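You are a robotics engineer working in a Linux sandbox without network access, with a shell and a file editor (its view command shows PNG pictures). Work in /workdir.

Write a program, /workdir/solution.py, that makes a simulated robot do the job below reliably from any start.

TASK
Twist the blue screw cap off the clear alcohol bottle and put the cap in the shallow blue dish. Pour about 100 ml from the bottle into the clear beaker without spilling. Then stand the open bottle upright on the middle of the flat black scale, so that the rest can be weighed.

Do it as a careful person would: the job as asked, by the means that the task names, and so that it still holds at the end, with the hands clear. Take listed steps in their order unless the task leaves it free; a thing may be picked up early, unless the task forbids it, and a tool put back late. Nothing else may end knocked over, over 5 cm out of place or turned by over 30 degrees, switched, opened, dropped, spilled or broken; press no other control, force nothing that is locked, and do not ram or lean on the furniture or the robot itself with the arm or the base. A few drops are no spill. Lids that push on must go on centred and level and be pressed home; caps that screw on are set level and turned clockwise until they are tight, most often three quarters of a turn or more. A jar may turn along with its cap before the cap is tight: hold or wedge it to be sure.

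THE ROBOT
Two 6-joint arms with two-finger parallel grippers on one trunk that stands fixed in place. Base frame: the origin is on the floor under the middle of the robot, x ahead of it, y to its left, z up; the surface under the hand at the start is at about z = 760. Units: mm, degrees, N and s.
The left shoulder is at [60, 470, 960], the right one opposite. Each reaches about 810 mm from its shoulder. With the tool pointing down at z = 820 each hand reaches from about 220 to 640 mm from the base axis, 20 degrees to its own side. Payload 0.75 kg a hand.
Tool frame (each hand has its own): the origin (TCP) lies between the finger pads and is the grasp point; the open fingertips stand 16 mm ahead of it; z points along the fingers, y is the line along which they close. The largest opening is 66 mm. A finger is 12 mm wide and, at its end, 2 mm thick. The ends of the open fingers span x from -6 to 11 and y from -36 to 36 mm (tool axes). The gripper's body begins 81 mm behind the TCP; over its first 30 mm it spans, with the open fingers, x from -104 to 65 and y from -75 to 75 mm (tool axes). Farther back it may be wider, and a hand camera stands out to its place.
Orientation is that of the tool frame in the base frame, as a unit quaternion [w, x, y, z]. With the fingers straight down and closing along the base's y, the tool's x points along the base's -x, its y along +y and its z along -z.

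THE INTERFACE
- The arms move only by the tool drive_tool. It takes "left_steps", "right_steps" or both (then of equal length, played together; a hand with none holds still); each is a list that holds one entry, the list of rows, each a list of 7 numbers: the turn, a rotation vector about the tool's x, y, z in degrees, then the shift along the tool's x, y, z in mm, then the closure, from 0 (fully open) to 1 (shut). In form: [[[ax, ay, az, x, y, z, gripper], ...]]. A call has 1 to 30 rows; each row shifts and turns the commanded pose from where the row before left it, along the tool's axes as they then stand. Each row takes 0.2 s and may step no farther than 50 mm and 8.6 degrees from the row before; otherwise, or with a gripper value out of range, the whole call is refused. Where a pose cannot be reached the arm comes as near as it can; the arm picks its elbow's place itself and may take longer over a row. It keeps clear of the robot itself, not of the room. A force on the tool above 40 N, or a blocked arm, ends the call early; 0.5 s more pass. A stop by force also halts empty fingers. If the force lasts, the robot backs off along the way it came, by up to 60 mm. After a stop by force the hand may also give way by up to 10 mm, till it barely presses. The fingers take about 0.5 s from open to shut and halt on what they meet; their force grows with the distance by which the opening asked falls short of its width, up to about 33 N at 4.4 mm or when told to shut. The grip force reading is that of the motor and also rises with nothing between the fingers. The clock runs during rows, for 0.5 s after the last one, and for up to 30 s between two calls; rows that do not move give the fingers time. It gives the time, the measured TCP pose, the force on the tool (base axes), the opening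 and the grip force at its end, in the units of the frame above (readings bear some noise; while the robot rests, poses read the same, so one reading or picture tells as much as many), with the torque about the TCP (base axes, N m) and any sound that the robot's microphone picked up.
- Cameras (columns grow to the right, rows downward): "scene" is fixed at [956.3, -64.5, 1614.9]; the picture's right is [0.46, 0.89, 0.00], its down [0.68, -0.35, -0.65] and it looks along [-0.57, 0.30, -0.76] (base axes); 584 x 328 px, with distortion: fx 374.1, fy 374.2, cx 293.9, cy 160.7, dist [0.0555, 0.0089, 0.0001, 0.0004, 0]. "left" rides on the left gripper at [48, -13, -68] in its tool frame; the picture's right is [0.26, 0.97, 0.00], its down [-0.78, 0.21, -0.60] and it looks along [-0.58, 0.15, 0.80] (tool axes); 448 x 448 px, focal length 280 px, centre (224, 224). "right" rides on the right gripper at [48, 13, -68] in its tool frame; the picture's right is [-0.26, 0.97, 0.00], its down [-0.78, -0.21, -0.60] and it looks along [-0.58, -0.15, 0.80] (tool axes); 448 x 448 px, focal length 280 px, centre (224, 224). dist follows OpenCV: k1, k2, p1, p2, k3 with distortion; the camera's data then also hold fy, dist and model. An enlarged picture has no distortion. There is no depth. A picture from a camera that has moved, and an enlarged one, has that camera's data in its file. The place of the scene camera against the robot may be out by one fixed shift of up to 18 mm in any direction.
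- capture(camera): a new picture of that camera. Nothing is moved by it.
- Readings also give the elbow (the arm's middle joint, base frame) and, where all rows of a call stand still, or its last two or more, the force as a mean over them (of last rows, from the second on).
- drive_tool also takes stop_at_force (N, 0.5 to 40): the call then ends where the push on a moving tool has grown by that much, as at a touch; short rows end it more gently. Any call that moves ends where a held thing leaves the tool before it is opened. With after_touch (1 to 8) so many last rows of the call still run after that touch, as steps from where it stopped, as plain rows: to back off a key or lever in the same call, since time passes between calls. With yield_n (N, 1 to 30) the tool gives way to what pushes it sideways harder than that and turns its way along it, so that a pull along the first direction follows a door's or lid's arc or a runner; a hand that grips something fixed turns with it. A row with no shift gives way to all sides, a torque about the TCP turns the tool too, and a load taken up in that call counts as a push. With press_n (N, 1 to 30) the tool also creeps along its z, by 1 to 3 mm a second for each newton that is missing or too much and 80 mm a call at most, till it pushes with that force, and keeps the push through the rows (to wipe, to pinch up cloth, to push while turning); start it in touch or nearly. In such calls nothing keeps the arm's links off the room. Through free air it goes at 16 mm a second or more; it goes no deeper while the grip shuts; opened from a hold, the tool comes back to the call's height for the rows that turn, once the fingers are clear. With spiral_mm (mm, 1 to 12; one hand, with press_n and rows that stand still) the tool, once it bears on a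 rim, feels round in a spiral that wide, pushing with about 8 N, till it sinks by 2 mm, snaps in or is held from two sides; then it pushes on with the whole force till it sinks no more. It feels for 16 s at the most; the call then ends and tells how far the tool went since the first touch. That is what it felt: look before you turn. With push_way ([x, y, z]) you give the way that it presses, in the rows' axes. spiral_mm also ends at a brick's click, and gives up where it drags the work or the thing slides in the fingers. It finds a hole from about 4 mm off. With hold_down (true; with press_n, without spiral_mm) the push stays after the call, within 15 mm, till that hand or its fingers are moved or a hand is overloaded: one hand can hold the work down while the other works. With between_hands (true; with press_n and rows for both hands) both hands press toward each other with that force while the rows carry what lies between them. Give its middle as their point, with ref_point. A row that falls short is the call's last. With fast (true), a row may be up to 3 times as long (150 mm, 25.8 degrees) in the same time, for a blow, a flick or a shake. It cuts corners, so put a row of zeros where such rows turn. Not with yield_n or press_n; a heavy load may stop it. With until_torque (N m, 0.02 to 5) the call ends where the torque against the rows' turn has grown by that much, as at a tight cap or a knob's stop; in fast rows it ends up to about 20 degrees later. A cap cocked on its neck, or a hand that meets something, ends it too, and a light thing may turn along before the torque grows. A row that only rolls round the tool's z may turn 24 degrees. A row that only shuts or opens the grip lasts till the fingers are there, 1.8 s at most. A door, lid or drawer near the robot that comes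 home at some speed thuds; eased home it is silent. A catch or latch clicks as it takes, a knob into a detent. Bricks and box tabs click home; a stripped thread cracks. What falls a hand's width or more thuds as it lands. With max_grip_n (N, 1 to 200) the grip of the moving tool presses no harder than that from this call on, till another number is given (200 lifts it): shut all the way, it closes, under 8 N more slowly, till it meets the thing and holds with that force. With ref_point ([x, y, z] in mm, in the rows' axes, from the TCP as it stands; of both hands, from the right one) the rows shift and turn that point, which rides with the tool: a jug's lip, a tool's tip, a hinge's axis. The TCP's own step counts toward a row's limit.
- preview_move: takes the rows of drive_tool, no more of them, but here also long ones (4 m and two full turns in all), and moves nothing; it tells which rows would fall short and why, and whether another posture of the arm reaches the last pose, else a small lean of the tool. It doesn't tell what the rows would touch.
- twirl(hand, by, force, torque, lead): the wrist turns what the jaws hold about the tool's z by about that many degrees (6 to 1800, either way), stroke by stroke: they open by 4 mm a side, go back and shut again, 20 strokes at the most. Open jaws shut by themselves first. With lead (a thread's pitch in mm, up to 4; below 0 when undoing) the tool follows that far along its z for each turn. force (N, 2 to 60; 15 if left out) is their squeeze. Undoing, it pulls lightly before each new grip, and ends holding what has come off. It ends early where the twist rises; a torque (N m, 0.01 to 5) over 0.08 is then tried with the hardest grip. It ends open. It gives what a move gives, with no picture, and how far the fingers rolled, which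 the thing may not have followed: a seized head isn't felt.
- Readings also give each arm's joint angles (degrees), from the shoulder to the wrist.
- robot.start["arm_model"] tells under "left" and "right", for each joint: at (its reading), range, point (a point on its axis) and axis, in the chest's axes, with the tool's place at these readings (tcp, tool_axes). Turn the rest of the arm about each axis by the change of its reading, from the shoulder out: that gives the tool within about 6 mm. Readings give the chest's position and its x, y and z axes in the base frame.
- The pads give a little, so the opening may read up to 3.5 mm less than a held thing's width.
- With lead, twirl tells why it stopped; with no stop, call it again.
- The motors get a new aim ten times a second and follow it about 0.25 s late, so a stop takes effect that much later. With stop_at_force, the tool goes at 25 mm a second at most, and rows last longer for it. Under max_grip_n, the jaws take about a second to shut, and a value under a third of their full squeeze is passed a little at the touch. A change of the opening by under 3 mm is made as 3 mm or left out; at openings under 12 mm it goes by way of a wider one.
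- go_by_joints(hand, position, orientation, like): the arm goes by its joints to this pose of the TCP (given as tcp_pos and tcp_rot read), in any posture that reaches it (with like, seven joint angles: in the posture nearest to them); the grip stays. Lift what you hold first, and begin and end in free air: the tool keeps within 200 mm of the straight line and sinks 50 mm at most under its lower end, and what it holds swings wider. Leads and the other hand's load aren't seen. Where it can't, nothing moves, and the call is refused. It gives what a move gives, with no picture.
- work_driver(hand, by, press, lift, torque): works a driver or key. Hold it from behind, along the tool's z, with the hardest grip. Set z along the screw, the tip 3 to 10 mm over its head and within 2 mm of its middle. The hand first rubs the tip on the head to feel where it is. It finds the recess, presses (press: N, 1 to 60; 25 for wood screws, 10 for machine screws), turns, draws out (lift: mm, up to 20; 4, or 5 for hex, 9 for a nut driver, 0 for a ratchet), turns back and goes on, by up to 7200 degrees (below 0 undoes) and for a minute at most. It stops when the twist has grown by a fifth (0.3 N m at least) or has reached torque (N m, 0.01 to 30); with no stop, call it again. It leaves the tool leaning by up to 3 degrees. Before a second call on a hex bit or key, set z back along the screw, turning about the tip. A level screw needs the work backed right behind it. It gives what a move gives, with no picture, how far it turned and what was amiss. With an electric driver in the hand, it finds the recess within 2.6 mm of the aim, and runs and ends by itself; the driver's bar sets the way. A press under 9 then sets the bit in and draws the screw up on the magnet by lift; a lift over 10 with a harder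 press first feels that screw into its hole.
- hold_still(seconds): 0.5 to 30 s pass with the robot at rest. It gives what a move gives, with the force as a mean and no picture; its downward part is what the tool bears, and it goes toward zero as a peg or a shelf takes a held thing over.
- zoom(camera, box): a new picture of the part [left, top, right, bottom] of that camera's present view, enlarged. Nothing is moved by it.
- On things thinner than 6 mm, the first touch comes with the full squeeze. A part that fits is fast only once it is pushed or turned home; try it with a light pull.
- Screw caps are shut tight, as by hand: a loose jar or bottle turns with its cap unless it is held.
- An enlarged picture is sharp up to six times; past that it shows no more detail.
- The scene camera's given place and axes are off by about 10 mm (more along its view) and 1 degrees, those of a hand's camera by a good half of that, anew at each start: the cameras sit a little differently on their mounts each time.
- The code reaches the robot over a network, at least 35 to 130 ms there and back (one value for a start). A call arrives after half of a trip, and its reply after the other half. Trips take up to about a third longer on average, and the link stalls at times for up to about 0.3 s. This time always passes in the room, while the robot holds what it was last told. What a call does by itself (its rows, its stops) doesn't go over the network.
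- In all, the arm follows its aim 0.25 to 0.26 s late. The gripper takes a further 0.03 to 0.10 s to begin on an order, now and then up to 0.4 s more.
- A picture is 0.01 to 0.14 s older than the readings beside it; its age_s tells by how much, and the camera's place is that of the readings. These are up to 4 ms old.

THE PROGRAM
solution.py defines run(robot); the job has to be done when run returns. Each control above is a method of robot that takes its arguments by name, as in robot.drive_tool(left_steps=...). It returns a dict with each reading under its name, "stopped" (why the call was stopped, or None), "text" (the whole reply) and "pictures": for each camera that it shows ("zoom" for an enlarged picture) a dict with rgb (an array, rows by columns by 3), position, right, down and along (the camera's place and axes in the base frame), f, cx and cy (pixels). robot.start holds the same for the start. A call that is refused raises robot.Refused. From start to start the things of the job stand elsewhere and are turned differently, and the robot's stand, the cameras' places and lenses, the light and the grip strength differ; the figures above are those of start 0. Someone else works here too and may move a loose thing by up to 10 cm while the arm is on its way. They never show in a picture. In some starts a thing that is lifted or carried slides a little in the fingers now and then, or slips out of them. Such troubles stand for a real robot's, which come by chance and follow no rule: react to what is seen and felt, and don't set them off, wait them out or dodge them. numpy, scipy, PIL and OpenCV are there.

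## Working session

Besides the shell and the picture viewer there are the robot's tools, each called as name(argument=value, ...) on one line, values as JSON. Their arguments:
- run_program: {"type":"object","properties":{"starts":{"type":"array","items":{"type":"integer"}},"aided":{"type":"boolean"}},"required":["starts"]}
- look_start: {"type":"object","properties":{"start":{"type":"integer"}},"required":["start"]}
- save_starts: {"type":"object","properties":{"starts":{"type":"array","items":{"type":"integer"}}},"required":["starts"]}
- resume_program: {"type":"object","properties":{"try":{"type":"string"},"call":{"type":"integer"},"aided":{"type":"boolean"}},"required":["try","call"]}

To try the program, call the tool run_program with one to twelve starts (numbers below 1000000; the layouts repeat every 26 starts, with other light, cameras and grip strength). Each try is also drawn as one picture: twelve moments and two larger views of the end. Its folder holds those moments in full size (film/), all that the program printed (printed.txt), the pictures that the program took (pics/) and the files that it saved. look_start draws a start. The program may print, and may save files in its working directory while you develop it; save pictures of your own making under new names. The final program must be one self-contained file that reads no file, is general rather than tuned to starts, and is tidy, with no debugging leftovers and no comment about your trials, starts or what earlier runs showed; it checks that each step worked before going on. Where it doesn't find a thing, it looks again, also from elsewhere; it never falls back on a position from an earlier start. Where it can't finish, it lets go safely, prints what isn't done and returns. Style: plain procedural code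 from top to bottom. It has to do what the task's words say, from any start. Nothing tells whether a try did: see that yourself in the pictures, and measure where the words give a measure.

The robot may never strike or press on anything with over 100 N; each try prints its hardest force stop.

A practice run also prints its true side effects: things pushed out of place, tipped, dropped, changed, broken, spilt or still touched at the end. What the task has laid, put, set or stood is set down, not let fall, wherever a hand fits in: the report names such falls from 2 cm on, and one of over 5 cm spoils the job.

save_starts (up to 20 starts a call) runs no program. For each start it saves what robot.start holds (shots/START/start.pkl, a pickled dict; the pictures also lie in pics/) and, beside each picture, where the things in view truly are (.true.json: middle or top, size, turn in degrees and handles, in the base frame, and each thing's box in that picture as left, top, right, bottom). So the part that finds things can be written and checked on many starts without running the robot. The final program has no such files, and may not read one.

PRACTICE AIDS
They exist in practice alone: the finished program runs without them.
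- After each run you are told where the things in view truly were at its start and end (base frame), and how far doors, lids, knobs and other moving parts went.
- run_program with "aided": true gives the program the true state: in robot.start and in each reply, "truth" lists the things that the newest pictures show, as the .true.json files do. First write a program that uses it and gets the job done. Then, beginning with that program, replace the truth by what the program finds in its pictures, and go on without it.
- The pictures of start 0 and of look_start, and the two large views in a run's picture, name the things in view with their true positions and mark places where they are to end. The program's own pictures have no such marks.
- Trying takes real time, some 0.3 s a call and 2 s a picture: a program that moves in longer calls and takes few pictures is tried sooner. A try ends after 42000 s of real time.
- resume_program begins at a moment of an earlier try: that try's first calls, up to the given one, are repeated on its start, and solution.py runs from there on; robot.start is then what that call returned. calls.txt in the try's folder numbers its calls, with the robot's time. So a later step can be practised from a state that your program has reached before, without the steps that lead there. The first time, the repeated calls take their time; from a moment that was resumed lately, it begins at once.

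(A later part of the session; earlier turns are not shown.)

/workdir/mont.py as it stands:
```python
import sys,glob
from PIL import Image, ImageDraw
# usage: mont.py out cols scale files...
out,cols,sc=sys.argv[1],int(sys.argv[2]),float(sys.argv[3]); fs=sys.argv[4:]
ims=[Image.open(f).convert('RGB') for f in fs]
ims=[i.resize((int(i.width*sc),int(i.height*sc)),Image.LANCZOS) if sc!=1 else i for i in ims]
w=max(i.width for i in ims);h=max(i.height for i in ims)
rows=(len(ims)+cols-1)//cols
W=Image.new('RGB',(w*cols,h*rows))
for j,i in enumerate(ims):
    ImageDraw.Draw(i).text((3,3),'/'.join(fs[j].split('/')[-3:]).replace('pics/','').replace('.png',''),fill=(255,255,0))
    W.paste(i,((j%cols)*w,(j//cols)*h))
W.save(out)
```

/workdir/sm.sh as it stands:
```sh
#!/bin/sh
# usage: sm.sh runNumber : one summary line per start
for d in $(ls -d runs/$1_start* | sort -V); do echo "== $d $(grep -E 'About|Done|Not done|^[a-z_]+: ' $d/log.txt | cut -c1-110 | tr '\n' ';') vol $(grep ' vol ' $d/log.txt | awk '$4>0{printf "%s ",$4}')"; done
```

run_program(starts=[200,201,202,203,204,205,206,207,208,209,210,211])

```text
start 200: the program ran to its end; ended at 240 s after 193 calls; force stops 0; side effects: none; picture: runs/043_start200/film.png
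truly, at the start (base frame, mm): alcohol bottle middle [366.0, 131.0, 854.0], turned -38.0 degrees; spare dish top [575.0, 88.0, 764.0], turned 95.0 degrees; lab beaker middle [568.0, -54.0, 807.0], turned 0.0 degrees; bench scale pan top [363.0, -20.0, 778.0], turned -90.0 degrees; lid middle [366.0, 131.0, 943.0], turned -38.0 degrees; count button middle [303.0, 198.0, 810.0], slid to -0.0 (shut 0.0, open 6.0); zero button middle [303.0, 158.0, 808.0], slid to -0.0 (shut 0.0, open 4.0); bench scale tare button middle [259.0, -75.0, 779.0], slid to -0.0 (shut 0.0, open 2.0); bench scale middle [345.0, -20.0, 769.0], turned -90.0 degrees; test button middle [480.0, 335.0, 828.0], slid to -0.0 (shut 0.0, open 4.0); tester power switch middle [480.0, 450.0, 825.0], turned to 0.0 degrees (shut 0.0, open 24.0); tester hood middle [586.0, 390.0, 862.0], turned to -0.0 degrees (shut 0.0, open 100.0); spare blue dish middle [575.0, 88.0, 772.0], turned 95.0 degrees; lens cleaning brush middle [550.0, -175.0, 776.0], turned 2.0 degrees; greased lens barrel middle [537.0, -360.0, 872.0], turned 155.0 degrees
truly, at the end (base frame, mm): alcohol bottle middle [365.0, -18.0, 872.0], turned -55.0 degrees; spare dish top [575.0, 88.0, 764.0], turned 95.0 degrees; lab beaker middle [568.0, -54.0, 807.0], turned 0.0 degrees; top blister tray middle [462.0, -446.0, 862.0], turned -77.0 degrees; tester power switch middle [480.0, 450.0, 825.0], turned to 0.0 degrees (shut 0.0, open 24.0); tester hood middle [586.0, 390.0, 862.0], turned to -0.0 degrees (shut 0.0, open 100.0); test button middle [480.0, 335.0, 828.0], slid to -0.0 (shut 0.0, open 4.0); count button middle [303.0, 198.0, 810.0], slid to -0.0 (shut 0.0, open 6.0); zero button middle [303.0, 158.0, 808.0], slid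 to -0.0 (shut 0.0, open 4.0)
truly, parts that move: count button slides from 0 (shut) to 6 (open) mm: -0 at the start, -0 to -0 on the way, -0 at the end; zero button slides from 0 (shut) to 4 (open) mm: -0 at the start, -0 to -0 on the way, -0 at the end; bench scale tare button slides from 0 (shut) to 2 (open) mm: -0 at the start, -0 to -0 on the way, -0 at the end; test button slides from 0 (shut) to 4 (open) mm: -0 at the start, -0 to -0 on the way, -0 at the end; tester power switch turns from 0 (shut) to 24 (open) degrees: 0 at the start, 0 to 0 on the way, 0 at the end; tester hood turns from 0 (shut) to 100 (open) degrees: -0 at the start, -0 to -0 on the way, -0 at the end; alcohol pump slides from 0 (shut) to 13 (open) mm: -0 at the start, -0 to -0 on the way, -0 at the end; grease pump slides from 0 (shut) to 13 (open) mm: -0 at the start, -0 to -0 on the way, -0 at the end

start 201: the program ran to its end; ended at 227 s after 184 calls; force stops 0; side effects: none; picture: runs/043_start201/film.png
truly, at the start (base frame, mm): alcohol bottle middle [402.0, 31.0, 854.0], turned 41.0 degrees; spare dish top [616.0, -80.0, 764.0], turned -90.0 degrees; lab beaker middle [596.0, -218.0, 807.0], turned -90.0 degrees; bench scale pan top [439.0, -170.0, 778.0], turned -90.0 degrees; lid middle [402.0, 31.0, 943.0], turned 41.0 degrees; count button middle [253.0, 48.0, 810.0], slid to -0.0 (shut 0.0, open 6.0); zero button middle [253.0, 8.0, 808.0], slid to -0.0 (shut 0.0, open 4.0); bench scale tare button middle [335.0, -225.0, 779.0], slid to -0.0 (shut 0.0, open 2.0); test button middle [430.0, 185.0, 828.0], slid to -0.0 (shut 0.0, open 4.0); bench scale middle [421.0, -170.0, 769.0], turned -90.0 degrees; lens cleaning brush middle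 [500.0, -325.0, 776.0], turned 2.0 degrees; tester power switch middle [430.0, 300.0, 825.0], turned to 0.0 degrees (shut 0.0, open 24.0); tester hood middle [536.0, 240.0, 862.0], turned to -0.0 degrees (shut 0.0, open 100.0); greased lens barrel middle [442.0, -520.0, 872.0], turned -136.0 degrees; greased lens barrel middle [487.0, -510.0, 872.0], turned 155.0 degrees; grease pump middle [701.0, -180.0, 938.0], slid to -0.0 (shut 0.0, open 13.0)
truly, at the end (base frame, mm): alcohol bottle middle [443.0, -170.0, 872.0], turned 12.0 degrees; spare dish top [608.0, -77.0, 764.0], turned -87.0 degrees; lab beaker middle [596.0, -218.0, 807.0], turned -90.0 degrees; greased lens barrel middle [442.0, -520.0, 872.0], turned -136.0 degrees; greased lens barrel middle [487.0, -510.0, 872.0], turned 155.0 degrees; greased lens barrel middle [452.0, -564.0, 872.0], turned -128.0 degrees; top blister tray middle [412.0, -596.0, 862.0], turned -77.0 degrees; stacked blister tray middle [412.0, -596.0, 842.0], turned -77.0 degrees; stacked blister tray middle [412.0, -596.0, 822.0], turned -77.0 degrees; tester power switch middle [430.0, 300.0, 825.0], turned to 0.0 degrees (shut 0.0, open 24.0); stacked blister tray middle [412.0, -596.0, 802.0], turned -77.0 degrees; tester hood middle [536.0, 240.0, 862.0], turned to -0.0 degrees (shut 0.0, open 100.0); sample lens barrel middle [585.0, -400.0, 790.0], turned -90.0 degrees; lens cleaning brush middle [500.0, -325.0, 776.0], turned 2.0 degrees; test button middle [430.0, 185.0, 828.0], slid to -0.0 (shut 0.0, open 4.0); lens sleeve middle [625.0, -460.0, 782.0], turned -90.0 degrees
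truly, parts that move: count button slides from 0 (shut) to 6 (open) mm: -0 at the start, -0 to -0 on the way, -0 at the end; zero button slides from 0 (shut) to 4 (open) mm: -0 at the start, -0 to -0 on the way, -0 at the end; bench scale tare button slides from 0 (shut) to 2 (open) mm: -0 at the start, -0 to -0 on the way, -0 at the end; test button slides from 0 (shut) to 4 (open) mm: -0 at the start, -0 to -0 on the way, -0 at the end; tester power switch turns from 0 (shut) to 24 (open) degrees: 0 at the start, 0 to 0 on the way, 0 at the end; tester hood turns from 0 (shut) to 100 (open) degrees: -0 at the start, -0 to -0 on the way, -0 at the end; grease pump slides from 0 (shut) to 13 (open) mm: -0 at the start, -0 to -0 on the way, -0 at the end; alcohol pump slides from 0 (shut) to 13 (open) mm: -0 at the start, -0 to -0 on the way, -0 at the end

start 202: the program ran to its end; ended at 230 s after 186 calls; force stops 0; side effects: none; picture: runs/043_start202/film.png
truly, at the start (base frame, mm): alcohol bottle middle [332.0, 96.0, 854.0], turned -71.0 degrees; spare dish top [522.0, 48.0, 764.0], turned 49.0 degrees; lab beaker middle [512.0, -98.0, 807.0], turned -100.0 degrees; bench scale pan top [310.0, -70.0, 778.0], turned -90.0 degrees; lid middle [332.0, 96.0, 943.0], turned -71.0 degrees; greased lens barrel middle [452.0, -464.0, 872.0], turned -128.0 degrees; greased lens barrel middle [442.0, -420.0, 872.0], turned -136.0 degrees; top blister tray middle [412.0, -496.0, 862.0], turned -77.0 degrees; greased lens barrel middle [462.0, -508.0, 872.0], turned -8.0 degrees; greased lens barrel middle [497.0, -454.0, 872.0], turned -67.0 degrees; greased lens barrel middle [487.0, -410.0, 872.0], turned 155.0 degrees; greased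 lens barrel middle [472.0, -552.0, 872.0], turned -137.0 degrees; stacked blister tray middle [412.0, -496.0, 842.0], turned -77.0 degrees; greased lens barrel middle [507.0, -498.0, 872.0], turned -133.0 degrees; greased lens barrel middle [517.0, -542.0, 872.0], turned 8.0 degrees; stacked blister tray middle [412.0, -496.0, 822.0], turned -77.0 degrees
truly, at the end (base frame, mm): alcohol bottle middle [312.0, -68.0, 872.0], turned -82.0 degrees; spare dish top [522.0, 48.0, 764.0], turned 49.0 degrees; lab beaker middle [512.0, -98.0, 807.0], turned -100.0 degrees; greased lens barrel middle [452.0, -464.0, 872.0], turned -128.0 degrees; greased lens barrel middle [442.0, -420.0, 872.0], turned -136.0 degrees; top blister tray middle [412.0, -496.0, 862.0], turned -77.0 degrees; greased lens barrel middle [497.0, -454.0, 872.0], turned -67.0 degrees; greased lens barrel middle [487.0, -410.0, 872.0], turned 155.0 degrees; stacked blister tray middle [412.0, -496.0, 842.0], turned -77.0 degrees; stacked blister tray middle [412.0, -496.0, 822.0], turned -77.0 degrees; tester power switch middle [430.0, 400.0, 825.0], turned to 0.0 degrees (shut 0.0, open 24.0); tester hood middle [536.0, 340.0, 862.0], turned to -0.0 degrees (shut 0.0, open 100.0); test button middle [430.0, 285.0, 828.0], slid to -0.0 (shut 0.0, open 4.0); sample lens barrel middle [585.0, -300.0, 790.0], turned -90.0 degrees; lens cleaning brush middle [500.0, -225.0, 776.0], turned 2.0 degrees
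truly, parts that move: count button slides from 0 (shut) to 6 (open) mm: -0 at the start, -0 to -0 on the way, -0 at the end; test button slides from 0 (shut) to 4 (open) mm: -0 at the start, -0 to -0 on the way, -0 at the end; tester hood turns from 0 (shut) to 100 (open) degrees: -0 at the start, -0 to -0 on the way, -0 at the end; tester power switch turns from 0 (shut) to 24 (open) degrees: 0 at the start, 0 to 0 on the way, 0 at the end; zero button slides from 0 (shut) to 4 (open) mm: -0 at the start, -0 to -0 on the way, -0 at the end; alcohol pump slides from 0 (shut) to 13 (open) mm: -0 at the start, -0 to -0 on the way, -0 at the end; bench scale tare button slides from 0 (shut) to 2 (open) mm: -0 at the start, -0 to -0 on the way, -0 at the end; grease pump slides from 0 (shut) to 13 (open) mm: -0 at the start, -0 to -0 on the way, -0 at the end

start 203: the program ran to its end; ended at 255 s after 204 calls; force stops 0; side effects: none; picture: runs/043_start203/film.png
truly, at the start (base frame, mm): alcohol bottle middle [387.0, 130.0, 854.0], turned -51.0 degrees; spare dish top [558.0, 70.0, 764.0], turned -90.0 degrees; lab beaker middle [538.0, -68.0, 807.0], turned -90.0 degrees; bench scale pan top [381.0, -20.0, 778.0], turned -90.0 degrees; lid middle [387.0, 130.0, 943.0], turned -51.0 degrees; test button middle [430.0, 335.0, 828.0], slid to -0.0 (shut 0.0, open 4.0); bench scale tare button middle [277.0, -75.0, 779.0], slid to -0.0 (shut 0.0, open 2.0); count button middle [253.0, 198.0, 810.0], slid to -0.0 (shut 0.0, open 6.0); tester hood middle [536.0, 390.0, 862.0], turned to -0.0 degrees (shut 0.0, open 100.0); zero button middle [253.0, 158.0, 808.0], slid to -0.0 (shut 0.0, open 4.0); bench scale middle [363.0, -20.0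, 769.0], turned -90.0 degrees; tester power switch middle [430.0, 450.0, 825.0], turned to 0.0 degrees (shut 0.0, open 24.0); lens cleaning brush middle [500.0, -175.0, 776.0], turned 2.0 degrees; alcohol pump middle [704.0, 130.0, 918.0], slid to -0.0 (shut 0.0, open 13.0); spare blue dish middle [558.0, 70.0, 772.0], turned -90.0 degrees; greased lens barrel middle [442.0, -370.0, 872.0], turned -136.0 degrees
truly, at the end (base frame, mm): alcohol bottle middle [386.0, -19.0, 872.0], turned -78.0 degrees; spare dish top [558.0, 70.0, 764.0], turned -90.0 degrees; lab beaker middle [538.0, -68.0, 807.0], turned -90.0 degrees; greased lens barrel middle [462.0, -458.0, 872.0], turned -8.0 degrees; greased lens barrel middle [452.0, -414.0, 872.0], turned -128.0 degrees; top blister tray middle [412.0, -446.0, 862.0], turned -77.0 degrees; greased lens barrel middle [442.0, -370.0, 872.0], turned -136.0 degrees; greased lens barrel middle [497.0, -404.0, 872.0], turned -67.0 degrees; stacked blister tray middle [412.0, -446.0, 842.0], turned -77.0 degrees; greased lens barrel middle [487.0, -360.0, 872.0], turned 155.0 degrees; stacked blister tray middle [412.0, -446.0, 822.0], turned -77.0 degrees; tester power switch middle [430.0, 450.0, 825.0], turned to 0.0 degrees (shut 0.0, open 24.0); tester hood middle [536.0, 390.0, 862.0], turned to -0.0 degrees (shut 0.0, open 100.0); test button middle [430.0, 335.0, 828.0], slid to -0.0 (shut 0.0, open 4.0); count button middle [253.0, 198.0, 810.0], slid to -0.0 (shut 0.0, open 6.0)
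truly, parts that move: test button slides from 0 (shut) to 4 (open) mm: -0 at the start, -0 to -0 on the way, -0 at the end; bench scale tare button slides from 0 (shut) to 2 (open) mm: -0 at the start, -0 to -0 on the way, -0 at the end; count button slides from 0 (shut) to 6 (open) mm: -0 at the start, -0 to -0 on the way, -0 at the end; tester hood turns from 0 (shut) to 100 (open) degrees: -0 at the start, -0 to -0 on the way, -0 at the end; zero button slides from 0 (shut) to 4 (open) mm: -0 at the start, -0 to -0 on the way, -0 at the end; tester power switch turns from 0 (shut) to 24 (open) degrees: 0 at the start, 0 to 0 on the way, 0 at the end; alcohol pump slides from 0 (shut) to 13 (open) mm: -0 at the start, -0 to -0 on the way, -0 at the end; grease pump slides from 0 (shut) to 13 (open) mm: -0 at the start, -0 to -0 on the way, -0 at the end

start 204: the program ran to its end; ended at 241 s after 197 calls; force stops 0; side effects: none; picture: runs/043_start204/film.png
truly, at the start (base frame, mm): alcohol bottle middle [386.0, 121.0, 854.0], turned 68.0 degrees; spare dish top [568.0, 20.0, 764.0], turned -90.0 degrees; lab beaker middle [548.0, -118.0, 807.0], turned -90.0 degrees; bench scale pan top [391.0, -70.0, 778.0], turned -90.0 degrees; lid middle [386.0, 121.0, 943.0], turned 68.0 degrees; count button middle [253.0, 148.0, 810.0], slid to -0.0 (shut 0.0, open 6.0); bench scale tare button middle [287.0, -125.0, 779.0], slid to -0.0 (shut 0.0, open 2.0); zero button middle [253.0, 108.0, 808.0], slid to -0.0 (shut 0.0, open 4.0); test button middle [430.0, 285.0, 828.0], slid to -0.0 (shut 0.0, open 4.0); bench scale middle [373.0, -70.0, 769.0], turned -90.0 degrees; tester hood middle [536.0, 340.0, 862.0], turned to -0.0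 degrees (shut 0.0, open 100.0); tester power switch middle [430.0, 400.0, 825.0], turned to 0.0 degrees (shut 0.0, open 24.0); lens cleaning brush middle [500.0, -225.0, 776.0], turned 2.0 degrees; greased lens barrel middle [442.0, -420.0, 872.0], turned -136.0 degrees; spare blue dish middle [568.0, 20.0, 772.0], turned -90.0 degrees; greased lens barrel middle [487.0, -410.0, 872.0], turned 154.0 degrees
truly, at the end (base frame, mm): alcohol bottle middle [395.0, -69.0, 872.0], turned 44.0 degrees; spare dish top [568.0, 20.0, 764.0], turned -91.0 degrees; lab beaker middle [548.0, -118.0, 807.0], turned -90.0 degrees; greased lens barrel middle [452.0, -464.0, 872.0], turned -128.0 degrees; greased lens barrel middle [442.0, -420.0, 872.0], turned -136.0 degrees; greased lens barrel middle [462.0, -508.0, 872.0], turned -8.0 degrees; top blister tray middle [412.0, -497.0, 862.0], turned -77.0 degrees; greased lens barrel middle [497.0, -454.0, 872.0], turned -67.0 degrees; greased lens barrel middle [487.0, -410.0, 872.0], turned 154.0 degrees; greased lens barrel middle [507.0, -498.0, 872.0], turned -133.0 degrees; greased lens barrel middle [472.0, -552.0, 872.0], turned -137.0 degrees; stacked blister tray middle [412.0, -497.0, 842.0], turned -77.0 degrees; greased lens barrel middle [517.0, -542.0, 872.0], turned 8.0 degrees; stacked blister tray middle [412.0, -497.0, 822.0], turned -77.0 degrees; tester power switch middle [430.0, 400.0, 825.0], turned to 0.0 degrees (shut 0.0, open 24.0); tester hood middle [536.0, 340.0, 862.0], turned to -0.0 degrees (shut 0.0, open 100.0)
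truly, parts that move: count button slides from 0 (shut) to 6 (open) mm: -0 at the start, -0 to -0 on the way, -0 at the end; bench scale tare button slides from 0 (shut) to 2 (open) mm: -0 at the start, -0 to -0 on the way, -0 at the end; zero button slides from 0 (shut) to 4 (open) mm: -0 at the start, -0 to -0 on the way, -0 at the end; test button slides from 0 (shut) to 4 (open) mm: -0 at the start, -0 to -0 on the way, -0 at the end; tester hood turns from 0 (shut) to 100 (open) degrees: -0 at the start, -0 to -0 on the way, -0 at the end; tester power switch turns from 0 (shut) to 24 (open) degrees: 0 at the start, 0 to 0 on the way, 0 at the end; alcohol pump slides from 0 (shut) to 13 (open) mm: -0 at the start, -0 to -0 on the way, -0 at the end; grease pump slides from 0 (shut) to 13 (open) mm: -0 at the start, -0 to -0 on the way, -0 at the end

start 205: the program ran to its end; ended at 239 s after 194 calls; force stops 0; side effects: none; picture: runs/043_start205/film.png
truly, at the start (base frame, mm): alcohol bottle middle [403.0, 154.0, 854.0], turned -6.0 degrees; spare dish top [535.0, 70.0, 764.0], turned 115.0 degrees; lab beaker middle [504.0, -140.0, 807.0], turned 95.0 degrees; bench scale pan top [319.0, -70.0, 778.0], turned -90.0 degrees; lid middle [403.0, 154.0, 943.0], turned -6.0 degrees; test button middle [430.0, 285.0, 828.0], slid to -0.0 (shut 0.0, open 4.0); bench scale tare button middle [215.0, -125.0, 779.0], slid to -0.0 (shut 0.0, open 2.0); bench scale middle [301.0, -70.0, 769.0], turned -90.0 degrees; tester hood middle [536.0, 340.0, 862.0], turned to -0.0 degrees (shut 0.0, open 100.0); tester power switch middle [430.0, 400.0, 825.0], turned to 0.0 degrees (shut 0.0, open 24.0); spare blue dish middle [535.0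, 70.0, 772.0], turned 115.0 degrees; lens cleaning brush middle [500.0, -225.0, 776.0], turned 2.0 degrees; alcohol pump middle [704.0, 80.0, 918.0], slid to -0.0 (shut 0.0, open 13.0); grease pump middle [701.0, -80.0, 938.0], slid to -0.0 (shut 0.0, open 13.0)
truly, at the end (base frame, mm): alcohol bottle middle [322.0, -71.0, 872.0], turned -27.0 degrees; spare dish top [535.0, 70.0, 764.0], turned 115.0 degrees; lab beaker middle [504.0, -140.0, 807.0], turned 95.0 degrees; tester power switch middle [430.0, 400.0, 825.0], turned to 0.0 degrees (shut 0.0, open 24.0); tester hood middle [536.0, 340.0, 862.0], turned to -0.0 degrees (shut 0.0, open 100.0); test button middle [430.0, 285.0, 828.0], slid to -0.0 (shut 0.0, open 4.0); lens cleaning brush middle [500.0, -225.0, 776.0], turned 2.0 degrees
truly, parts that move: test button slides from 0 (shut) to 4 (open) mm: -0 at the start, -0 to -0 on the way, -0 at the end; bench scale tare button slides from 0 (shut) to 2 (open) mm: -0 at the start, -0 to -0 on the way, -0 at the end; tester hood turns from 0 (shut) to 100 (open) degrees: -0 at the start, -0 to -0 on the way, -0 at the end; tester power switch turns from 0 (shut) to 24 (open) degrees: 0 at the start, 0 to 0 on the way, 0 at the end; alcohol pump slides from 0 (shut) to 13 (open) mm: -0 at the start, -0 to -0 on the way, -0 at the end; grease pump slides from 0 (shut) to 13 (open) mm: -0 at the start, -0 to -0 on the way, -0 at the end; count button slides from 0 (shut) to 6 (open) mm: -0 at the start, -0 to -0 on the way, -0 at the end; zero button slides from 0 (shut) to 4 (open) mm: -0 at the start, -0 to -0 on the way, -0 at the end

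start 206: the program ran to its end; ended at 231 s after 188 calls; force stops 0; side effects: none; picture: runs/043_start206/film.png
truly, at the start (base frame, mm): alcohol bottle middle [379.0, 171.0, 854.0], turned -24.0 degrees; spare dish top [564.0, 49.0, 764.0], turned -21.0 degrees; lab beaker middle [548.0, -127.0, 807.0], turned 164.0 degrees; bench scale pan top [362.0, -70.0, 778.0], turned -90.0 degrees; lid middle [379.0, 171.0, 943.0], turned -24.0 degrees; count button middle [303.0, 148.0, 810.0], slid to -0.0 (shut 0.0, open 6.0); test button middle [480.0, 285.0, 828.0], slid to -0.0 (shut 0.0, open 4.0); zero button middle [303.0, 108.0, 808.0], slid to -0.0 (shut 0.0, open 4.0); bench scale tare button middle [258.0, -125.0, 779.0], slid to -0.0 (shut 0.0, open 2.0); bench scale middle [344.0, -70.0, 769.0], turned -90.0 degrees; tester power switch middle [480.0, 400.0, 825.0], turned to 0.0 degrees (shut 0.0, open 24.0); tester hood middle [586.0, 340.0, 862.0], turned to -0.0 degrees (shut 0.0, open 100.0); spare blue dish middle [564.0, 49.0, 772.0], turned -21.0 degrees; lens cleaning brush middle [550.0, -225.0, 776.0], turned 2.0 degrees; alcohol pump middle [754.0, 80.0, 918.0], slid to -0.0 (shut 0.0, open 13.0)
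truly, at the end (base frame, mm): alcohol bottle middle [365.0, -71.0, 872.0], turned -52.0 degrees; spare dish top [564.0, 49.0, 764.0], turned -21.0 degrees; lab beaker middle [548.0, -127.0, 807.0], turned 164.0 degrees; top blister tray middle [462.0, -496.0, 862.0], turned -77.0 degrees; tester power switch middle [480.0, 400.0, 825.0], turned to 0.0 degrees (shut 0.0, open 24.0); tester hood middle [586.0, 340.0, 862.0], turned to -0.0 degrees (shut 0.0, open 100.0); test button middle [480.0, 285.0, 828.0], slid to -0.0 (shut 0.0, open 4.0); lens cleaning brush middle [550.0, -225.0, 776.0], turned 2.0 degrees
truly, parts that move: count button slides from 0 (shut) to 6 (open) mm: -0 at the start, -0 to -0 on the way, -0 at the end; test button slides from 0 (shut) to 4 (open) mm: -0 at the start, -0 to -0 on the way, -0 at the end; zero button slides from 0 (shut) to 4 (open) mm: -0 at the start, -0 to -0 on the way, -0 at the end; bench scale tare button slides from 0 (shut) to 2 (open) mm: -0 at the start, -0 to -0 on the way, -0 at the end; tester power switch turns from 0 (shut) to 24 (open) degrees: 0 at the start, 0 to 0 on the way, 0 at the end; tester hood turns from 0 (shut) to 100 (open) degrees: -0 at the start, -0 to -0 on the way, -0 at the end; alcohol pump slides from 0 (shut) to 13 (open) mm: -0 at the start, -0 to -0 on the way, -0 at the end; grease pump slides from 0 (shut) to 13 (open) mm: -0 at the start, -0 to -0 on the way, -0 at the end

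start 207: the program ran to its end; ended at 238 s after 189 calls; force stops 0; side effects: none; picture: runs/043_start207/film.png
truly, at the start (base frame, mm): alcohol bottle middle [371.0, 143.0, 854.0], turned -43.0 degrees; spare dish top [601.0, 70.0, 764.0], turned -90.0 degrees; lab beaker middle [581.0, -68.0, 807.0], turned -90.0 degrees; bench scale pan top [424.0, -20.0, 778.0], turned -90.0 degrees; lid middle [371.0, 143.0, 943.0], turned -43.0 degrees; zero button middle [253.0, 158.0, 808.0], slid to -0.0 (shut 0.0, open 4.0); count button middle [253.0, 198.0, 810.0], slid to -0.0 (shut 0.0, open 6.0); bench scale tare button middle [320.0, -75.0, 779.0], slid to -0.0 (shut 0.0, open 2.0); bench scale middle [406.0, -20.0, 769.0], turned -90.0 degrees; lens cleaning brush middle [500.0, -175.0, 776.0], turned 2.0 degrees; tester hood middle [536.0, 390.0, 862.0], turned to -0.0 degrees (shut 0.0, open 100.0); greased lens barrel middle [442.0, -370.0, 872.0], turned -136.0 degrees; tester power switch middle [430.0, 450.0, 825.0], turned to 0.0 degrees (shut 0.0, open 24.0); greased lens barrel middle [487.0, -360.0, 872.0], turned 154.0 degrees; alcohol pump middle [704.0, 130.0, 918.0], slid to -0.0 (shut 0.0, open 13.0); greased lens barrel middle [452.0, -414.0, 872.0], turned -128.0 degrees
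truly, at the end (base frame, mm): alcohol bottle middle [427.0, -19.0, 872.0], turned -70.0 degrees; spare dish top [601.0, 70.0, 764.0], turned -90.0 degrees; lab beaker middle [581.0, -68.0, 807.0], turned -90.0 degrees; greased lens barrel middle [462.0, -458.0, 872.0], turned -8.0 degrees; greased lens barrel middle [452.0, -414.0, 872.0], turned -128.0 degrees; top blister tray middle [412.0, -447.0, 862.0], turned -77.0 degrees; greased lens barrel middle [472.0, -502.0, 872.0], turned -137.0 degrees; greased lens barrel middle [507.0, -448.0, 872.0], turned -133.0 degrees; greased lens barrel middle [442.0, -370.0, 872.0], turned -136.0 degrees; greased lens barrel middle [497.0, -404.0, 872.0], turned -67.0 degrees; greased lens barrel middle [517.0, -492.0, 872.0], turned 8.0 degrees; stacked blister tray middle [412.0, -447.0, 842.0], turned -77.0 degrees; greased lens barrel middle [487.0, -360.0, 872.0], turned 154.0 degrees; stacked blister tray middle [412.0, -447.0, 822.0], turned -77.0 degrees; stacked blister tray middle [412.0, -447.0, 802.0], turned -77.0 degrees; stacked blister tray middle [412.0, -447.0, 782.0], turned -77.0 degrees
truly, parts that move: zero button slides from 0 (shut) to 4 (open) mm: -0 at the start, -0 to -0 on the way, -0 at the end; count button slides from 0 (shut) to 6 (open) mm: -0 at the start, -0 to -0 on the way, -0 at the end; bench scale tare button slides from 0 (shut) to 2 (open) mm: -0 at the start, -0 to -0 on the way, -0 at the end; tester hood turns from 0 (shut) to 100 (open) degrees: -0 at the start, -0 to -0 on the way, -0 at the end; tester power switch turns from 0 (shut) to 24 (open) degrees: 0 at the start, 0 to 0 on the way, 0 at the end; alcohol pump slides from 0 (shut) to 13 (open) mm: -0 at the start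, -0 to -0 on the way, -0 at the end; grease pump slides from 0 (shut) to 13 (open) mm: -0 at the start, -0 to -0 on the way, -0 at the end

start 208: the program ran to its end; ended at 241 s after 200 calls; force stops 0; side effects: none; picture: runs/043_start208/film.png
truly, at the start (base frame, mm): alcohol bottle middle [525.0, 174.0, 854.0], turned -119.0 degrees; spare dish top [569.0, 20.0, 764.0], turned -90.0 degrees; lab beaker middle [549.0, -118.0, 807.0], turned -90.0 degrees; bench scale pan top [392.0, -70.0, 778.0], turned -90.0 degrees; bench scale tare button middle [288.0, -125.0, 779.0], slid to -0.0 (shut 0.0, open 2.0); bench scale middle [374.0, -70.0, 769.0], turned -90.0 degrees; count button middle [253.0, 148.0, 810.0], slid to -0.0 (shut 0.0, open 6.0); lens cleaning brush middle [500.0, -225.0, 776.0], turned 2.0 degrees; lid middle [525.0, 174.0, 943.0], turned -119.0 degrees; greased lens barrel middle [442.0, -420.0, 872.0], turned -136.0 degrees; greased lens barrel middle [487.0, -410.0, 872.0], turned 154.0 degrees; spare blue dish middle [569.0, 20.0, 772.0], turned -90.0 degrees; tester power switch middle [430.0, 400.0, 825.0], turned to 0.0 degrees (shut 0.0, open 24.0); greased lens barrel middle [452.0, -464.0, 872.0], turned -128.0 degrees
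truly, at the end (base frame, mm): alcohol bottle middle [393.0, -68.0, 872.0], turned -149.0 degrees; spare dish top [569.0, 20.0, 764.0], turned -90.0 degrees; lab beaker middle [549.0, -118.0, 807.0], turned -90.0 degrees; bench scale pan top [392.0, -70.0, 778.0], turned -90.0 degrees; greased lens barrel middle [452.0, -464.0, 872.0], turned -128.0 degrees; greased lens barrel middle [442.0, -420.0, 872.0], turned -136.0 degrees; greased lens barrel middle [462.0, -508.0, 872.0], turned -8.0 degrees; top blister tray middle [412.0, -497.0, 862.0], turned -77.0 degrees; greased lens barrel middle [497.0, -454.0, 872.0], turned -67.0 degrees; greased lens barrel middle [487.0, -410.0, 872.0], turned 154.0 degrees; greased lens barrel middle [472.0, -552.0, 872.0], turned -137.0 degrees; greased lens barrel middle [507.0, -498.0, 872.0], turned -133.0 degrees; stacked blister tray middle [412.0, -497.0, 842.0], turned -77.0 degrees; greased lens barrel middle [517.0, -542.0, 872.0], turned 8.0 degrees; stacked blister tray middle [412.0, -497.0, 822.0], turned -77.0 degrees; tester power switch middle [430.0, 400.0, 825.0], turned to 0.0 degrees (shut 0.0, open 24.0)
truly, parts that move: bench scale tare button slides from 0 (shut) to 2 (open) mm: -0 at the start, -0 to -0 on the way, -0 at the end; count button slides from 0 (shut) to 6 (open) mm: -0 at the start, -0 to -0 on the way, -0 at the end; tester power switch turns from 0 (shut) to 24 (open) degrees: 0 at the start, 0 to 0 on the way, 0 at the end; test button slides from 0 (shut) to 4 (open) mm: -0 at the start, -0 to -0 on the way, -0 at the end; tester hood turns from 0 (shut) to 100 (open) degrees: -0 at the start, -0 to -0 on the way, -0 at the end; alcohol pump slides from 0 (shut) to 13 (open) mm: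 -0 at the start, -0 to -0 on the way, -0 at the end; zero button slides from 0 (shut) to 4 (open) mm: -0 at the start, -0 to -0 on the way, -0 at the end; grease pump slides from 0 (shut) to 13 (open) mm: -0 at the start, -0 to -0 on the way, -0 at the end

start 209: the program ran to its end; ended at 237 s after 194 calls; force stops 0; side effects: none; picture: runs/043_start209/film.png
truly, at the start (base frame, mm): alcohol bottle middle [362.0, 189.0, 854.0], turned -80.0 degrees; spare dish top [553.0, 20.0, 764.0], turned -90.0 degrees; lab beaker middle [533.0, -118.0, 807.0], turned -90.0 degrees; bench scale pan top [376.0, -70.0, 778.0], turned -90.0 degrees; lid middle [362.0, 189.0, 943.0], turned -80.0 degrees; test button middle [430.0, 285.0, 828.0], slid to -0.0 (shut 0.0, open 4.0); bench scale tare button middle [272.0, -125.0, 779.0], slid to -0.0 (shut 0.0, open 2.0); tester hood middle [536.0, 340.0, 862.0], turned to -0.0 degrees (shut 0.0, open 100.0); bench scale middle [358.0, -70.0, 769.0], turned -90.0 degrees; zero button middle [253.0, 108.0, 808.0], slid to -0.0 (shut 0.0, open 4.0); tester power switch middle [430.0, 400.0, 825.0], turned to 0.0 degrees (shut 0.0, open 24.0); count button middle [253.0, 148.0, 810.0], slid to -0.0 (shut 0.0, open 6.0); lens cleaning brush middle [500.0, -225.0, 776.0], turned 2.0 degrees; spare blue dish middle [553.0, 20.0, 772.0], turned -90.0 degrees; alcohol pump middle [704.0, 80.0, 918.0], slid to -0.0 (shut 0.0, open 13.0); grease pump middle [701.0, -80.0, 938.0], slid to -0.0 (shut 0.0, open 13.0)
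truly, at the end (base frame, mm): alcohol bottle middle [379.0, -71.0, 872.0], turned -110.0 degrees; spare dish top [553.0, 20.0, 764.0], turned -90.0 degrees; lab beaker middle [533.0, -118.0, 807.0], turned -90.0 degrees; greased lens barrel middle [452.0, -464.0, 872.0], turned -128.0 degrees; greased lens barrel middle [442.0, -420.0, 872.0], turned -136.0 degrees; greased lens barrel middle [462.0, -508.0, 872.0], turned -8.0 degrees; top blister tray middle [412.0, -497.0, 862.0], turned -77.0 degrees; greased lens barrel middle [497.0, -454.0, 872.0], turned -67.0 degrees; greased lens barrel middle [487.0, -410.0, 872.0], turned 154.0 degrees; stacked blister tray middle [412.0, -497.0, 842.0], turned -77.0 degrees; stacked blister tray middle [412.0, -497.0, 822.0], turned -77.0 degrees; tester power switch middle [430.0, 400.0, 825.0], turned to 0.0 degrees (shut 0.0, open 24.0); stacked blister tray middle [412.0, -497.0, 802.0], turned -77.0 degrees; tester hood middle [536.0, 340.0, 862.0], turned to -0.0 degrees (shut 0.0, open 100.0); stacked blister tray middle [412.0, -497.0, 782.0], turned -77.0 degrees; test button middle [430.0, 285.0, 828.0], slid to -0.0 (shut 0.0, open 4.0)
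truly, parts that move: test button slides from 0 (shut) to 4 (open) mm: -0 at the start, -0 to -0 on the way, -0 at the end; bench scale tare button slides from 0 (shut) to 2 (open) mm: -0 at the start, -0 to -0 on the way, -0 at the end; tester hood turns from 0 (shut) to 100 (open) degrees: -0 at the start, -0 to -0 on the way, -0 at the end; zero button slides from 0 (shut) to 4 (open) mm: -0 at the start, -0 to -0 on the way, -0 at the end; tester power switch turns from 0 (shut) to 24 (open) degrees: 0 at the start, 0 to 0 on the way, 0 at the end; count button slides from 0 (shut) to 6 (open) mm: -0 at the start, -0 to -0 on the way, -0 at the end; alcohol pump slides from 0 (shut) to 13 (open) mm: -0 at the start, -0 to -0 on the way, -0 at the end; grease pump slides from 0 (shut) to 13 (open) mm: -0 at the start, -0 to -0 on the way, -0 at the end

start 210: the program ran to its end; ended at 236 s after 192 calls; force stops 0; side effects: none; picture: runs/043_start210/film.png
truly, at the start (base frame, mm): alcohol bottle middle [530.0, 127.0, 854.0], turned 66.0 degrees; spare dish top [571.0, -30.0, 764.0], turned -90.0 degrees; lab beaker middle [551.0, -168.0, 807.0], turned -90.0 degrees; bench scale pan top [394.0, -120.0, 778.0], turned -90.0 degrees; lid middle [530.0, 127.0, 943.0], turned 66.0 degrees; count button middle [253.0, 98.0, 810.0], slid to -0.0 (shut 0.0, open 6.0); test button middle [430.0, 235.0, 828.0], slid to -0.0 (shut 0.0, open 4.0); zero button middle [253.0, 58.0, 808.0], slid to -0.0 (shut 0.0, open 4.0); tester hood middle [536.0, 290.0, 862.0], turned to -0.0 degrees (shut 0.0, open 100.0); bench scale tare button middle [290.0, -175.0, 779.0], slid to -0.0 (shut 0.0, open 2.0); bench scale middle [376.0, -120.0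, 769.0], turned -90.0 degrees; lens cleaning brush middle [500.0, -275.0, 776.0], turned 2.0 degrees; alcohol pump middle [704.0, 30.0, 918.0], slid to -0.0 (shut 0.0, open 13.0); spare blue dish middle [571.0, -30.0, 772.0], turned -90.0 degrees
truly, at the end (base frame, mm): alcohol bottle middle [398.0, -120.0, 872.0], turned 25.0 degrees; spare dish top [571.0, -30.0, 764.0], turned -90.0 degrees; lab beaker middle [551.0, -168.0, 807.0], turned -90.0 degrees; greased lens barrel middle [442.0, -470.0, 872.0], turned -136.0 degrees; greased lens barrel middle [452.0, -514.0, 872.0], turned -128.0 degrees; greased lens barrel middle [487.0, -460.0, 872.0], turned 154.0 degrees; greased lens barrel middle [497.0, -504.0, 872.0], turned -67.0 degrees; top blister tray middle [412.0, -547.0, 862.0], turned -77.0 degrees; greased lens barrel middle [462.0, -558.0, 872.0], turned -8.0 degrees; greased lens barrel middle [507.0, -548.0, 872.0], turned -133.0 degrees; stacked blister tray middle [412.0, -547.0, 842.0], turned -77.0 degrees; greased lens barrel middle [472.0, -602.0, 872.0], turned -137.0 degrees; greased lens barrel middle [517.0, -592.0, 872.0], turned 8.0 degrees; stacked blister tray middle [412.0, -547.0, 822.0], turned -77.0 degrees; stacked blister tray middle [412.0, -547.0, 802.0], turned -77.0 degrees; stacked blister tray middle [412.0, -547.0, 782.0], turned -77.0 degrees
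truly, parts that move: count button slides from 0 (shut) to 6 (open) mm: -0 at the start, -0 to -0 on the way, -0 at the end; test button slides from 0 (shut) to 4 (open) mm: -0 at the start, -0 to -0 on the way, -0 at the end; zero button slides from 0 (shut) to 4 (open) mm: -0 at the start, -0 to -0 on the way, -0 at the end; tester hood turns from 0 (shut) to 100 (open) degrees: -0 at the start, -0 to -0 on the way, -0 at the end; bench scale tare button slides from 0 (shut) to 2 (open) mm: -0 at the start, -0 to -0 on the way, -0 at the end; alcohol pump slides from 0 (shut) to 13 (open) mm: -0 at the start, -0 to -0 on the way, -0 at the end; grease pump slides from 0 (shut) to 13 (open) mm: -0 at the start, -0 to -0 on the way, -0 at the end

start 211: the program ran to its end; ended at 226 s after 187 calls; force stops 0; side effects: none; picture: runs/043_start211/film.png
truly, at the start (base frame, mm): alcohol bottle middle [476.0, 35.0, 854.0], turned -155.0 degrees; spare dish top [611.0, -30.0, 764.0], turned -90.0 degrees; lab beaker middle [586.0, -167.0, 807.0], turned -163.0 degrees; bench scale pan top [434.0, -120.0, 778.0], turned -90.0 degrees; lid middle [476.0, 35.0, 943.0], turned -155.0 degrees; count button middle [303.0, 98.0, 810.0], slid to -0.0 (shut 0.0, open 6.0); zero button middle [303.0, 58.0, 808.0], slid to -0.0 (shut 0.0, open 4.0); bench scale tare button middle [330.0, -175.0, 779.0], slid to -0.0 (shut 0.0, open 2.0); test button middle [480.0, 235.0, 828.0], slid to -0.0 (shut 0.0, open 4.0); bench scale middle [416.0, -120.0, 769.0], turned -90.0 degrees; tester power switch middle [480.0, 350.0, 825.0], turned to 0.0 degrees (shut 0.0, open 24.0); tester hood middle [586.0, 290.0, 862.0], turned to -0.0 degrees (shut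 0.0, open 100.0)
truly, at the end (base frame, mm): alcohol bottle middle [437.0, -119.0, 872.0], turned 171.0 degrees; spare dish top [611.0, -30.0, 764.0], turned -90.0 degrees; lab beaker middle [586.0, -167.0, 807.0], turned -163.0 degrees; tester power switch middle [480.0, 350.0, 825.0], turned to 0.0 degrees (shut 0.0, open 24.0); tester hood middle [586.0, 290.0, 862.0], turned to -0.0 degrees (shut 0.0, open 100.0); test button middle [480.0, 235.0, 828.0], slid to -0.0 (shut 0.0, open 4.0); lens cleaning brush middle [550.0, -275.0, 776.0], turned 2.0 degrees
truly, parts that move: count button slides from 0 (shut) to 6 (open) mm: -0 at the start, -0 to -0 on the way, -0 at the end; zero button slides from 0 (shut) to 4 (open) mm: -0 at the start, -0 to -0 on the way, -0 at the end; bench scale tare button slides from 0 (shut) to 2 (open) mm: -0 at the start, -0 to -0 on the way, -0 at the end; test button slides from 0 (shut) to 4 (open) mm: -0 at the start, -0 to -0 on the way, -0 at the end; tester power switch turns from 0 (shut) to 24 (open) degrees: 0 at the start, 0 to 0 on the way, 0 at the end; tester hood turns from 0 (shut) to 100 (open) degrees: -0 at the start, -0 to -0 on the way, -0 at the end; alcohol pump slides from 0 (shut) to 13 (open) mm: -0 at the start, -0 to -0 on the way, -0 at the end; grease pump slides from 0 (shut) to 13 (open) mm: -0 at the start, -0 to -0 on the way, -0 at the end
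```

```bash
cd /workdir && ./sm.sh 043; cat runs/043_start200/printed.txt; ls runs/043_start200 | head -30
```

```text
== runs/043_start200 About 104 ml are in the beaker.;Done.; vol 35 46 51 45 64 61 73 87 101 104 
== runs/043_start201 About 93 ml are in the beaker.;Done.; vol 11 21 50 35 49 45 56 68 96 93 
== runs/043_start202 About 109 ml are in the beaker.;Done.; vol 16 33 36 33 45 56 80 68 104 109 
== runs/043_start203 About 107 ml are in the beaker.;Done.; vol 60 42 33 56 62 83 109 76 76 76 89 90 91 104 107 
== runs/043_start204 About 98 ml are in the beaker.;Done.; vol 22 40 47 46 57 72 80 73 85 94 98 
== runs/043_start205 About 91 ml are in the beaker.;Done.; vol 20 28 42 39 58 72 86 98 91 
== runs/043_start206 About 91 ml are in the beaker.;Done.; vol 11 33 25 40 45 53 68 82 94 91 
== runs/043_start207 About 100 ml are in the beaker.;Done.; vol 22 42 38 32 38 57 62 73 85 97 100 
== runs/043_start208 About 98 ml are in the beaker.;Done.; vol 20 33 51 38 43 57 60 73 91 98 
== runs/043_start209 About 105 ml are in the beaker.;Done.; vol 31 43 43 65 69 71 82 86 105 105 
== runs/043_start210 About 96 ml are in the beaker.;Done.; vol 38 39 35 57 65 80 87 101 96 
== runs/043_start211 About 102 ml are in the beaker.;Done.; vol 21 49 51 64 65 69 79 107 102 
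calls.txt
display.jpg
film
film.png
fit_01_finger.jpg
fit_02_finger.jpg
fit_03_bottle.jpg
fit_04_bottle.jpg
fit_05_bottle.jpg
fit_06_bottle.jpg
fit_07_dish.jpg
fit_08_dish.jpg
fit_09_dish.jpg
fit_10_dish.jpg
fit_11_beaker.jpg
fit_12_beaker.jpg
fit_13_beaker.jpg
fit_14_scale.jpg
fit_15_scale.jpg
fit_16_bottle.jpg
fit_17_cap.jpg
fit_18_cap.jpg
fit_19_cap.jpg
fit_20_bottle.jpg
fit_21_bottle.jpg
fit_22_bottle.jpg
fit_23_bottle.jpg
fit_24_bottle.jpg
fit_25_cap.jpg
fit_26_cap.jpg
```

```bash
cd /workdir && python3 mont.py /tmp/disp.png 4 0.5 runs/043_start2*/display.jpg
```

```text
(no output)
```

View /tmp/disp.png

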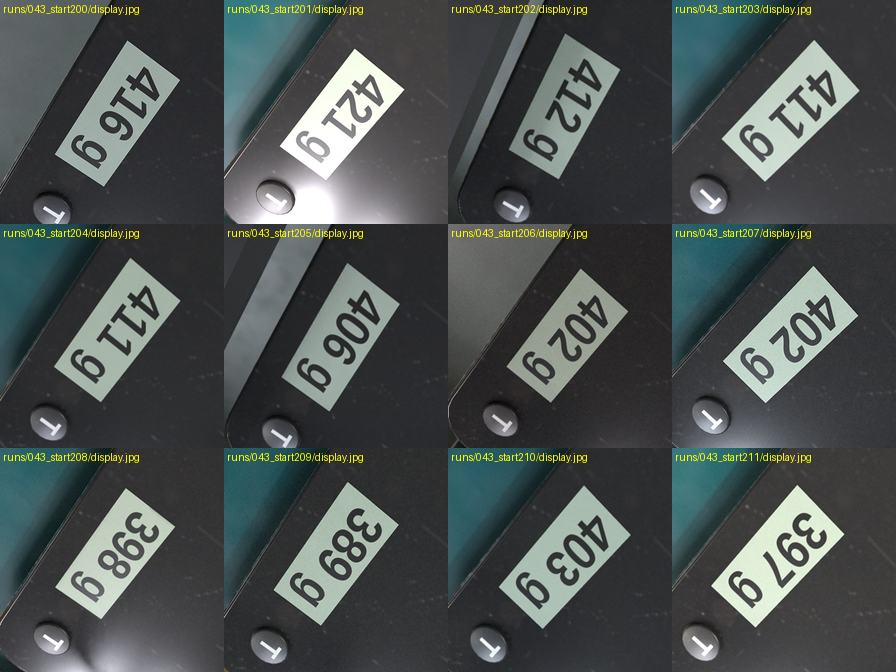

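View /workdir/runs/043_start201/film.png

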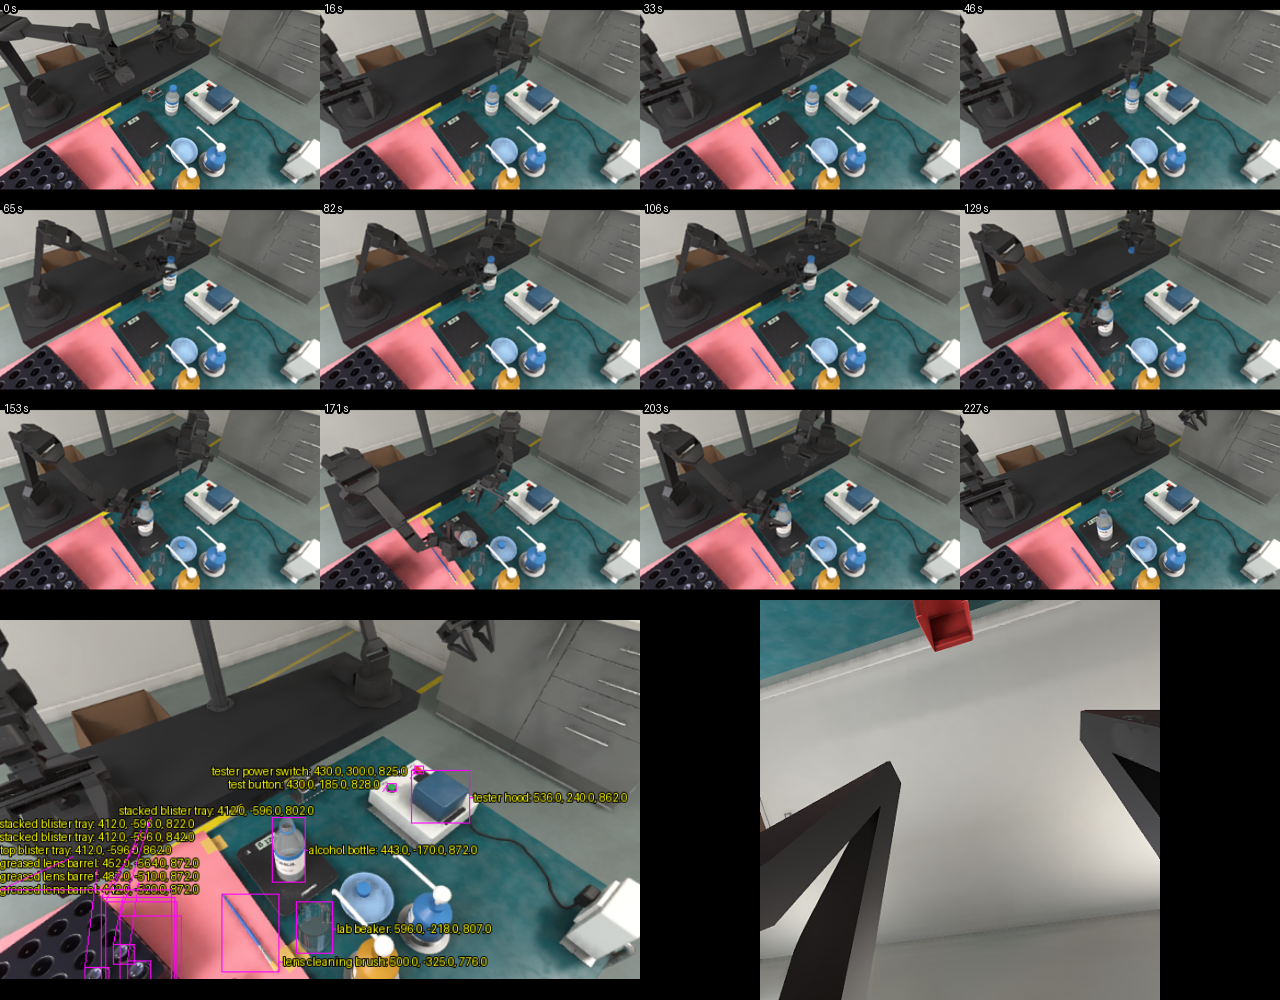

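```bash
cd /workdir && for s in 202 203 206; do echo == $s; awk '/STEP pour/,/STEP stand/' runs/043_start$s/log.txt | grep -E " vol |run_in|About|go pour" | cut -c1-110 | awk '/ vol /{printf "%s %s | ", $3,$4; next} /run_in/{printf "T "; next} {printf "P "}' ; echo; done; cat dev/walls4.py; cat dev/walls2.py
```

```text
== 202
P P P P P t=169.70 0 | T t=170.80 0 | T t=171.80 0 | T t=172.80 0 | T t=173.80 0 | T t=174.80 0 | T t=175.80 0 | T t=176.80 0 | T t=177.80 0 | T t=178.80 0 | T t=179.70 16 | t=181.00 33 | t=182.30 36 | T t=183.30 33 | T t=184.30 45 | T t=185.20 56 | t=186.60 80 | t=187.80 68 | T t=188.80 104 | P t=193.40 109 | P 
== 203
P P P P P t=184.80 0 | T t=185.80 0 | T t=187.00 0 | T t=188.10 0 | T t=189.10 0 | T t=190.10 0 | T t=191.40 0 | T t=192.40 0 | T t=193.50 0 | T t=194.60 0 | T t=195.70 60 | t=197.00 42 | T t=198.00 33 | T t=199.00 56 | T t=200.10 62 | t=201.40 83 | t=202.70 109 | P t=207.20 76 | P t=209.50 76 | T t=210.50 76 | T t=211.50 89 | t=212.90 90 | t=214.50 91 | T t=215.50 104 | P t=220.10 107 | P 
== 206
P P P P P P t=173.80 0 | T t=174.80 0 | T t=175.70 0 | T t=176.70 0 | T t=177.80 0 | T t=179.10 0 | T t=180.00 0 | T t=180.90 0 | T t=181.80 0 | T t=182.90 0 | T t=183.80 11 | t=185.10 33 | t=186.30 25 | T t=187.40 40 | T t=188.30 45 | T t=189.30 53 | T t=190.20 68 | t=191.40 82 | t=192.70 94 | P t=197.10 91 | P 
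exec(open('/workdir/dev/off.py').read())
import pickle
def lv(wall,empty,mode):
    dry=LEVELS>40
    if mode==0:
        gain = np.median(wall[dry].sum(2) / (empty[dry].sum(2) + 1)); d=wall/gain-empty
    else:
        gain = np.median(wall[dry][...,1] / (empty[dry][...,1] + 1)); d=np.minimum(wall,255*gain)-np.minimum(empty*gain,255)
        if mode==2:
            g=np.clip(np.median(wall[...,1]/(empty[...,1]+1),axis=1),gain-.05,gain+.05)[:,None,None]
            d=np.minimum(wall,255*g)-np.minimum(empty*g,255)
    change = np.linalg.norm(cv2.GaussianBlur(d, (0, 0), 1.5), axis=2)
    least = np.percentile(change, 20, axis=1)
    thr=2 * np.percentile(least[dry], 30) + 1.5
    wet = np.clip(least / thr - 1, -0.4, 0.8)
    return max(LEVELS[np.argmax(np.cumsum(wet))] - 1.9,0)*3.45,thr
for r in sys.argv[1:]:
    W=pickle.load(open(r+'/walls.pkl','rb')); e=W[0][1].astype(np.float32)
    if len(W)<5: continue
    o=[[lv(w.astype(np.float32),e,m) for t,w in W[1:]] for m in (0,1,2)]
    v=np.array(o)[...,0]; first=max(np.argmax(v.max(0)>0),0)
    if np.abs(v-v[0]).max()>8:
        for m in range(3): print(r[5:] if m==0 else ' '*12,' '.join(f"{x:3.0f}" for x in v[m][first:]),f"thr {np.array(o)[m,:,1].max():.0f}")
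    else: print(r[5:],'same')
exec(open('/workdir/dev/off.py').read())
import pickle
def level(wall,empty):
    gain = np.median(wall[LEVELS > 40].sum(2) / (empty[LEVELS > 40].sum(2) + 1))
    change = np.linalg.norm(cv2.GaussianBlur(wall / gain - empty, (0, 0), 1.5), axis=2)
    least = np.percentile(change, 20, axis=1)
    thr = 2*np.percentile(least[LEVELS > 40],30)+1.5
    return np.argmax(np.cumsum(np.clip(least/thr - 1, -0.4, 0.8))), least, thr
rows=[]; NW=int(os.environ.get("NW",11))
for r in sys.argv[1:]:
    W=pickle.load(open(r+'/walls.pkl','rb')); empty=W[0][1].astype(np.float32); ims=[]; o=[]
    for t,w in W[1:]:
        k,least,thr=level(w.astype(np.float32),empty); o.append(f"{LEVELS[k]*3.45:.0f}")
        im=w.copy(); im[k,:6]=(255,0,0); im[72,-3:]=(255,255,0)
        g=np.zeros((150,28,3),np.uint8); g[np.arange(28)[None]<least[:,None]*1.5]=200; g[:,min(int(thr*1.5),27)]=(255,0,0)
        ims.append(np.hstack([im,g])[::-1])
    print(r,' '.join(o),f'thr {thr:.1f}')
    rows.append(label(cv2.resize(np.hstack(ims[-NW:]),None,fx=1.6,fy=1.1),r[5:]))
sheet(rows,1)
```

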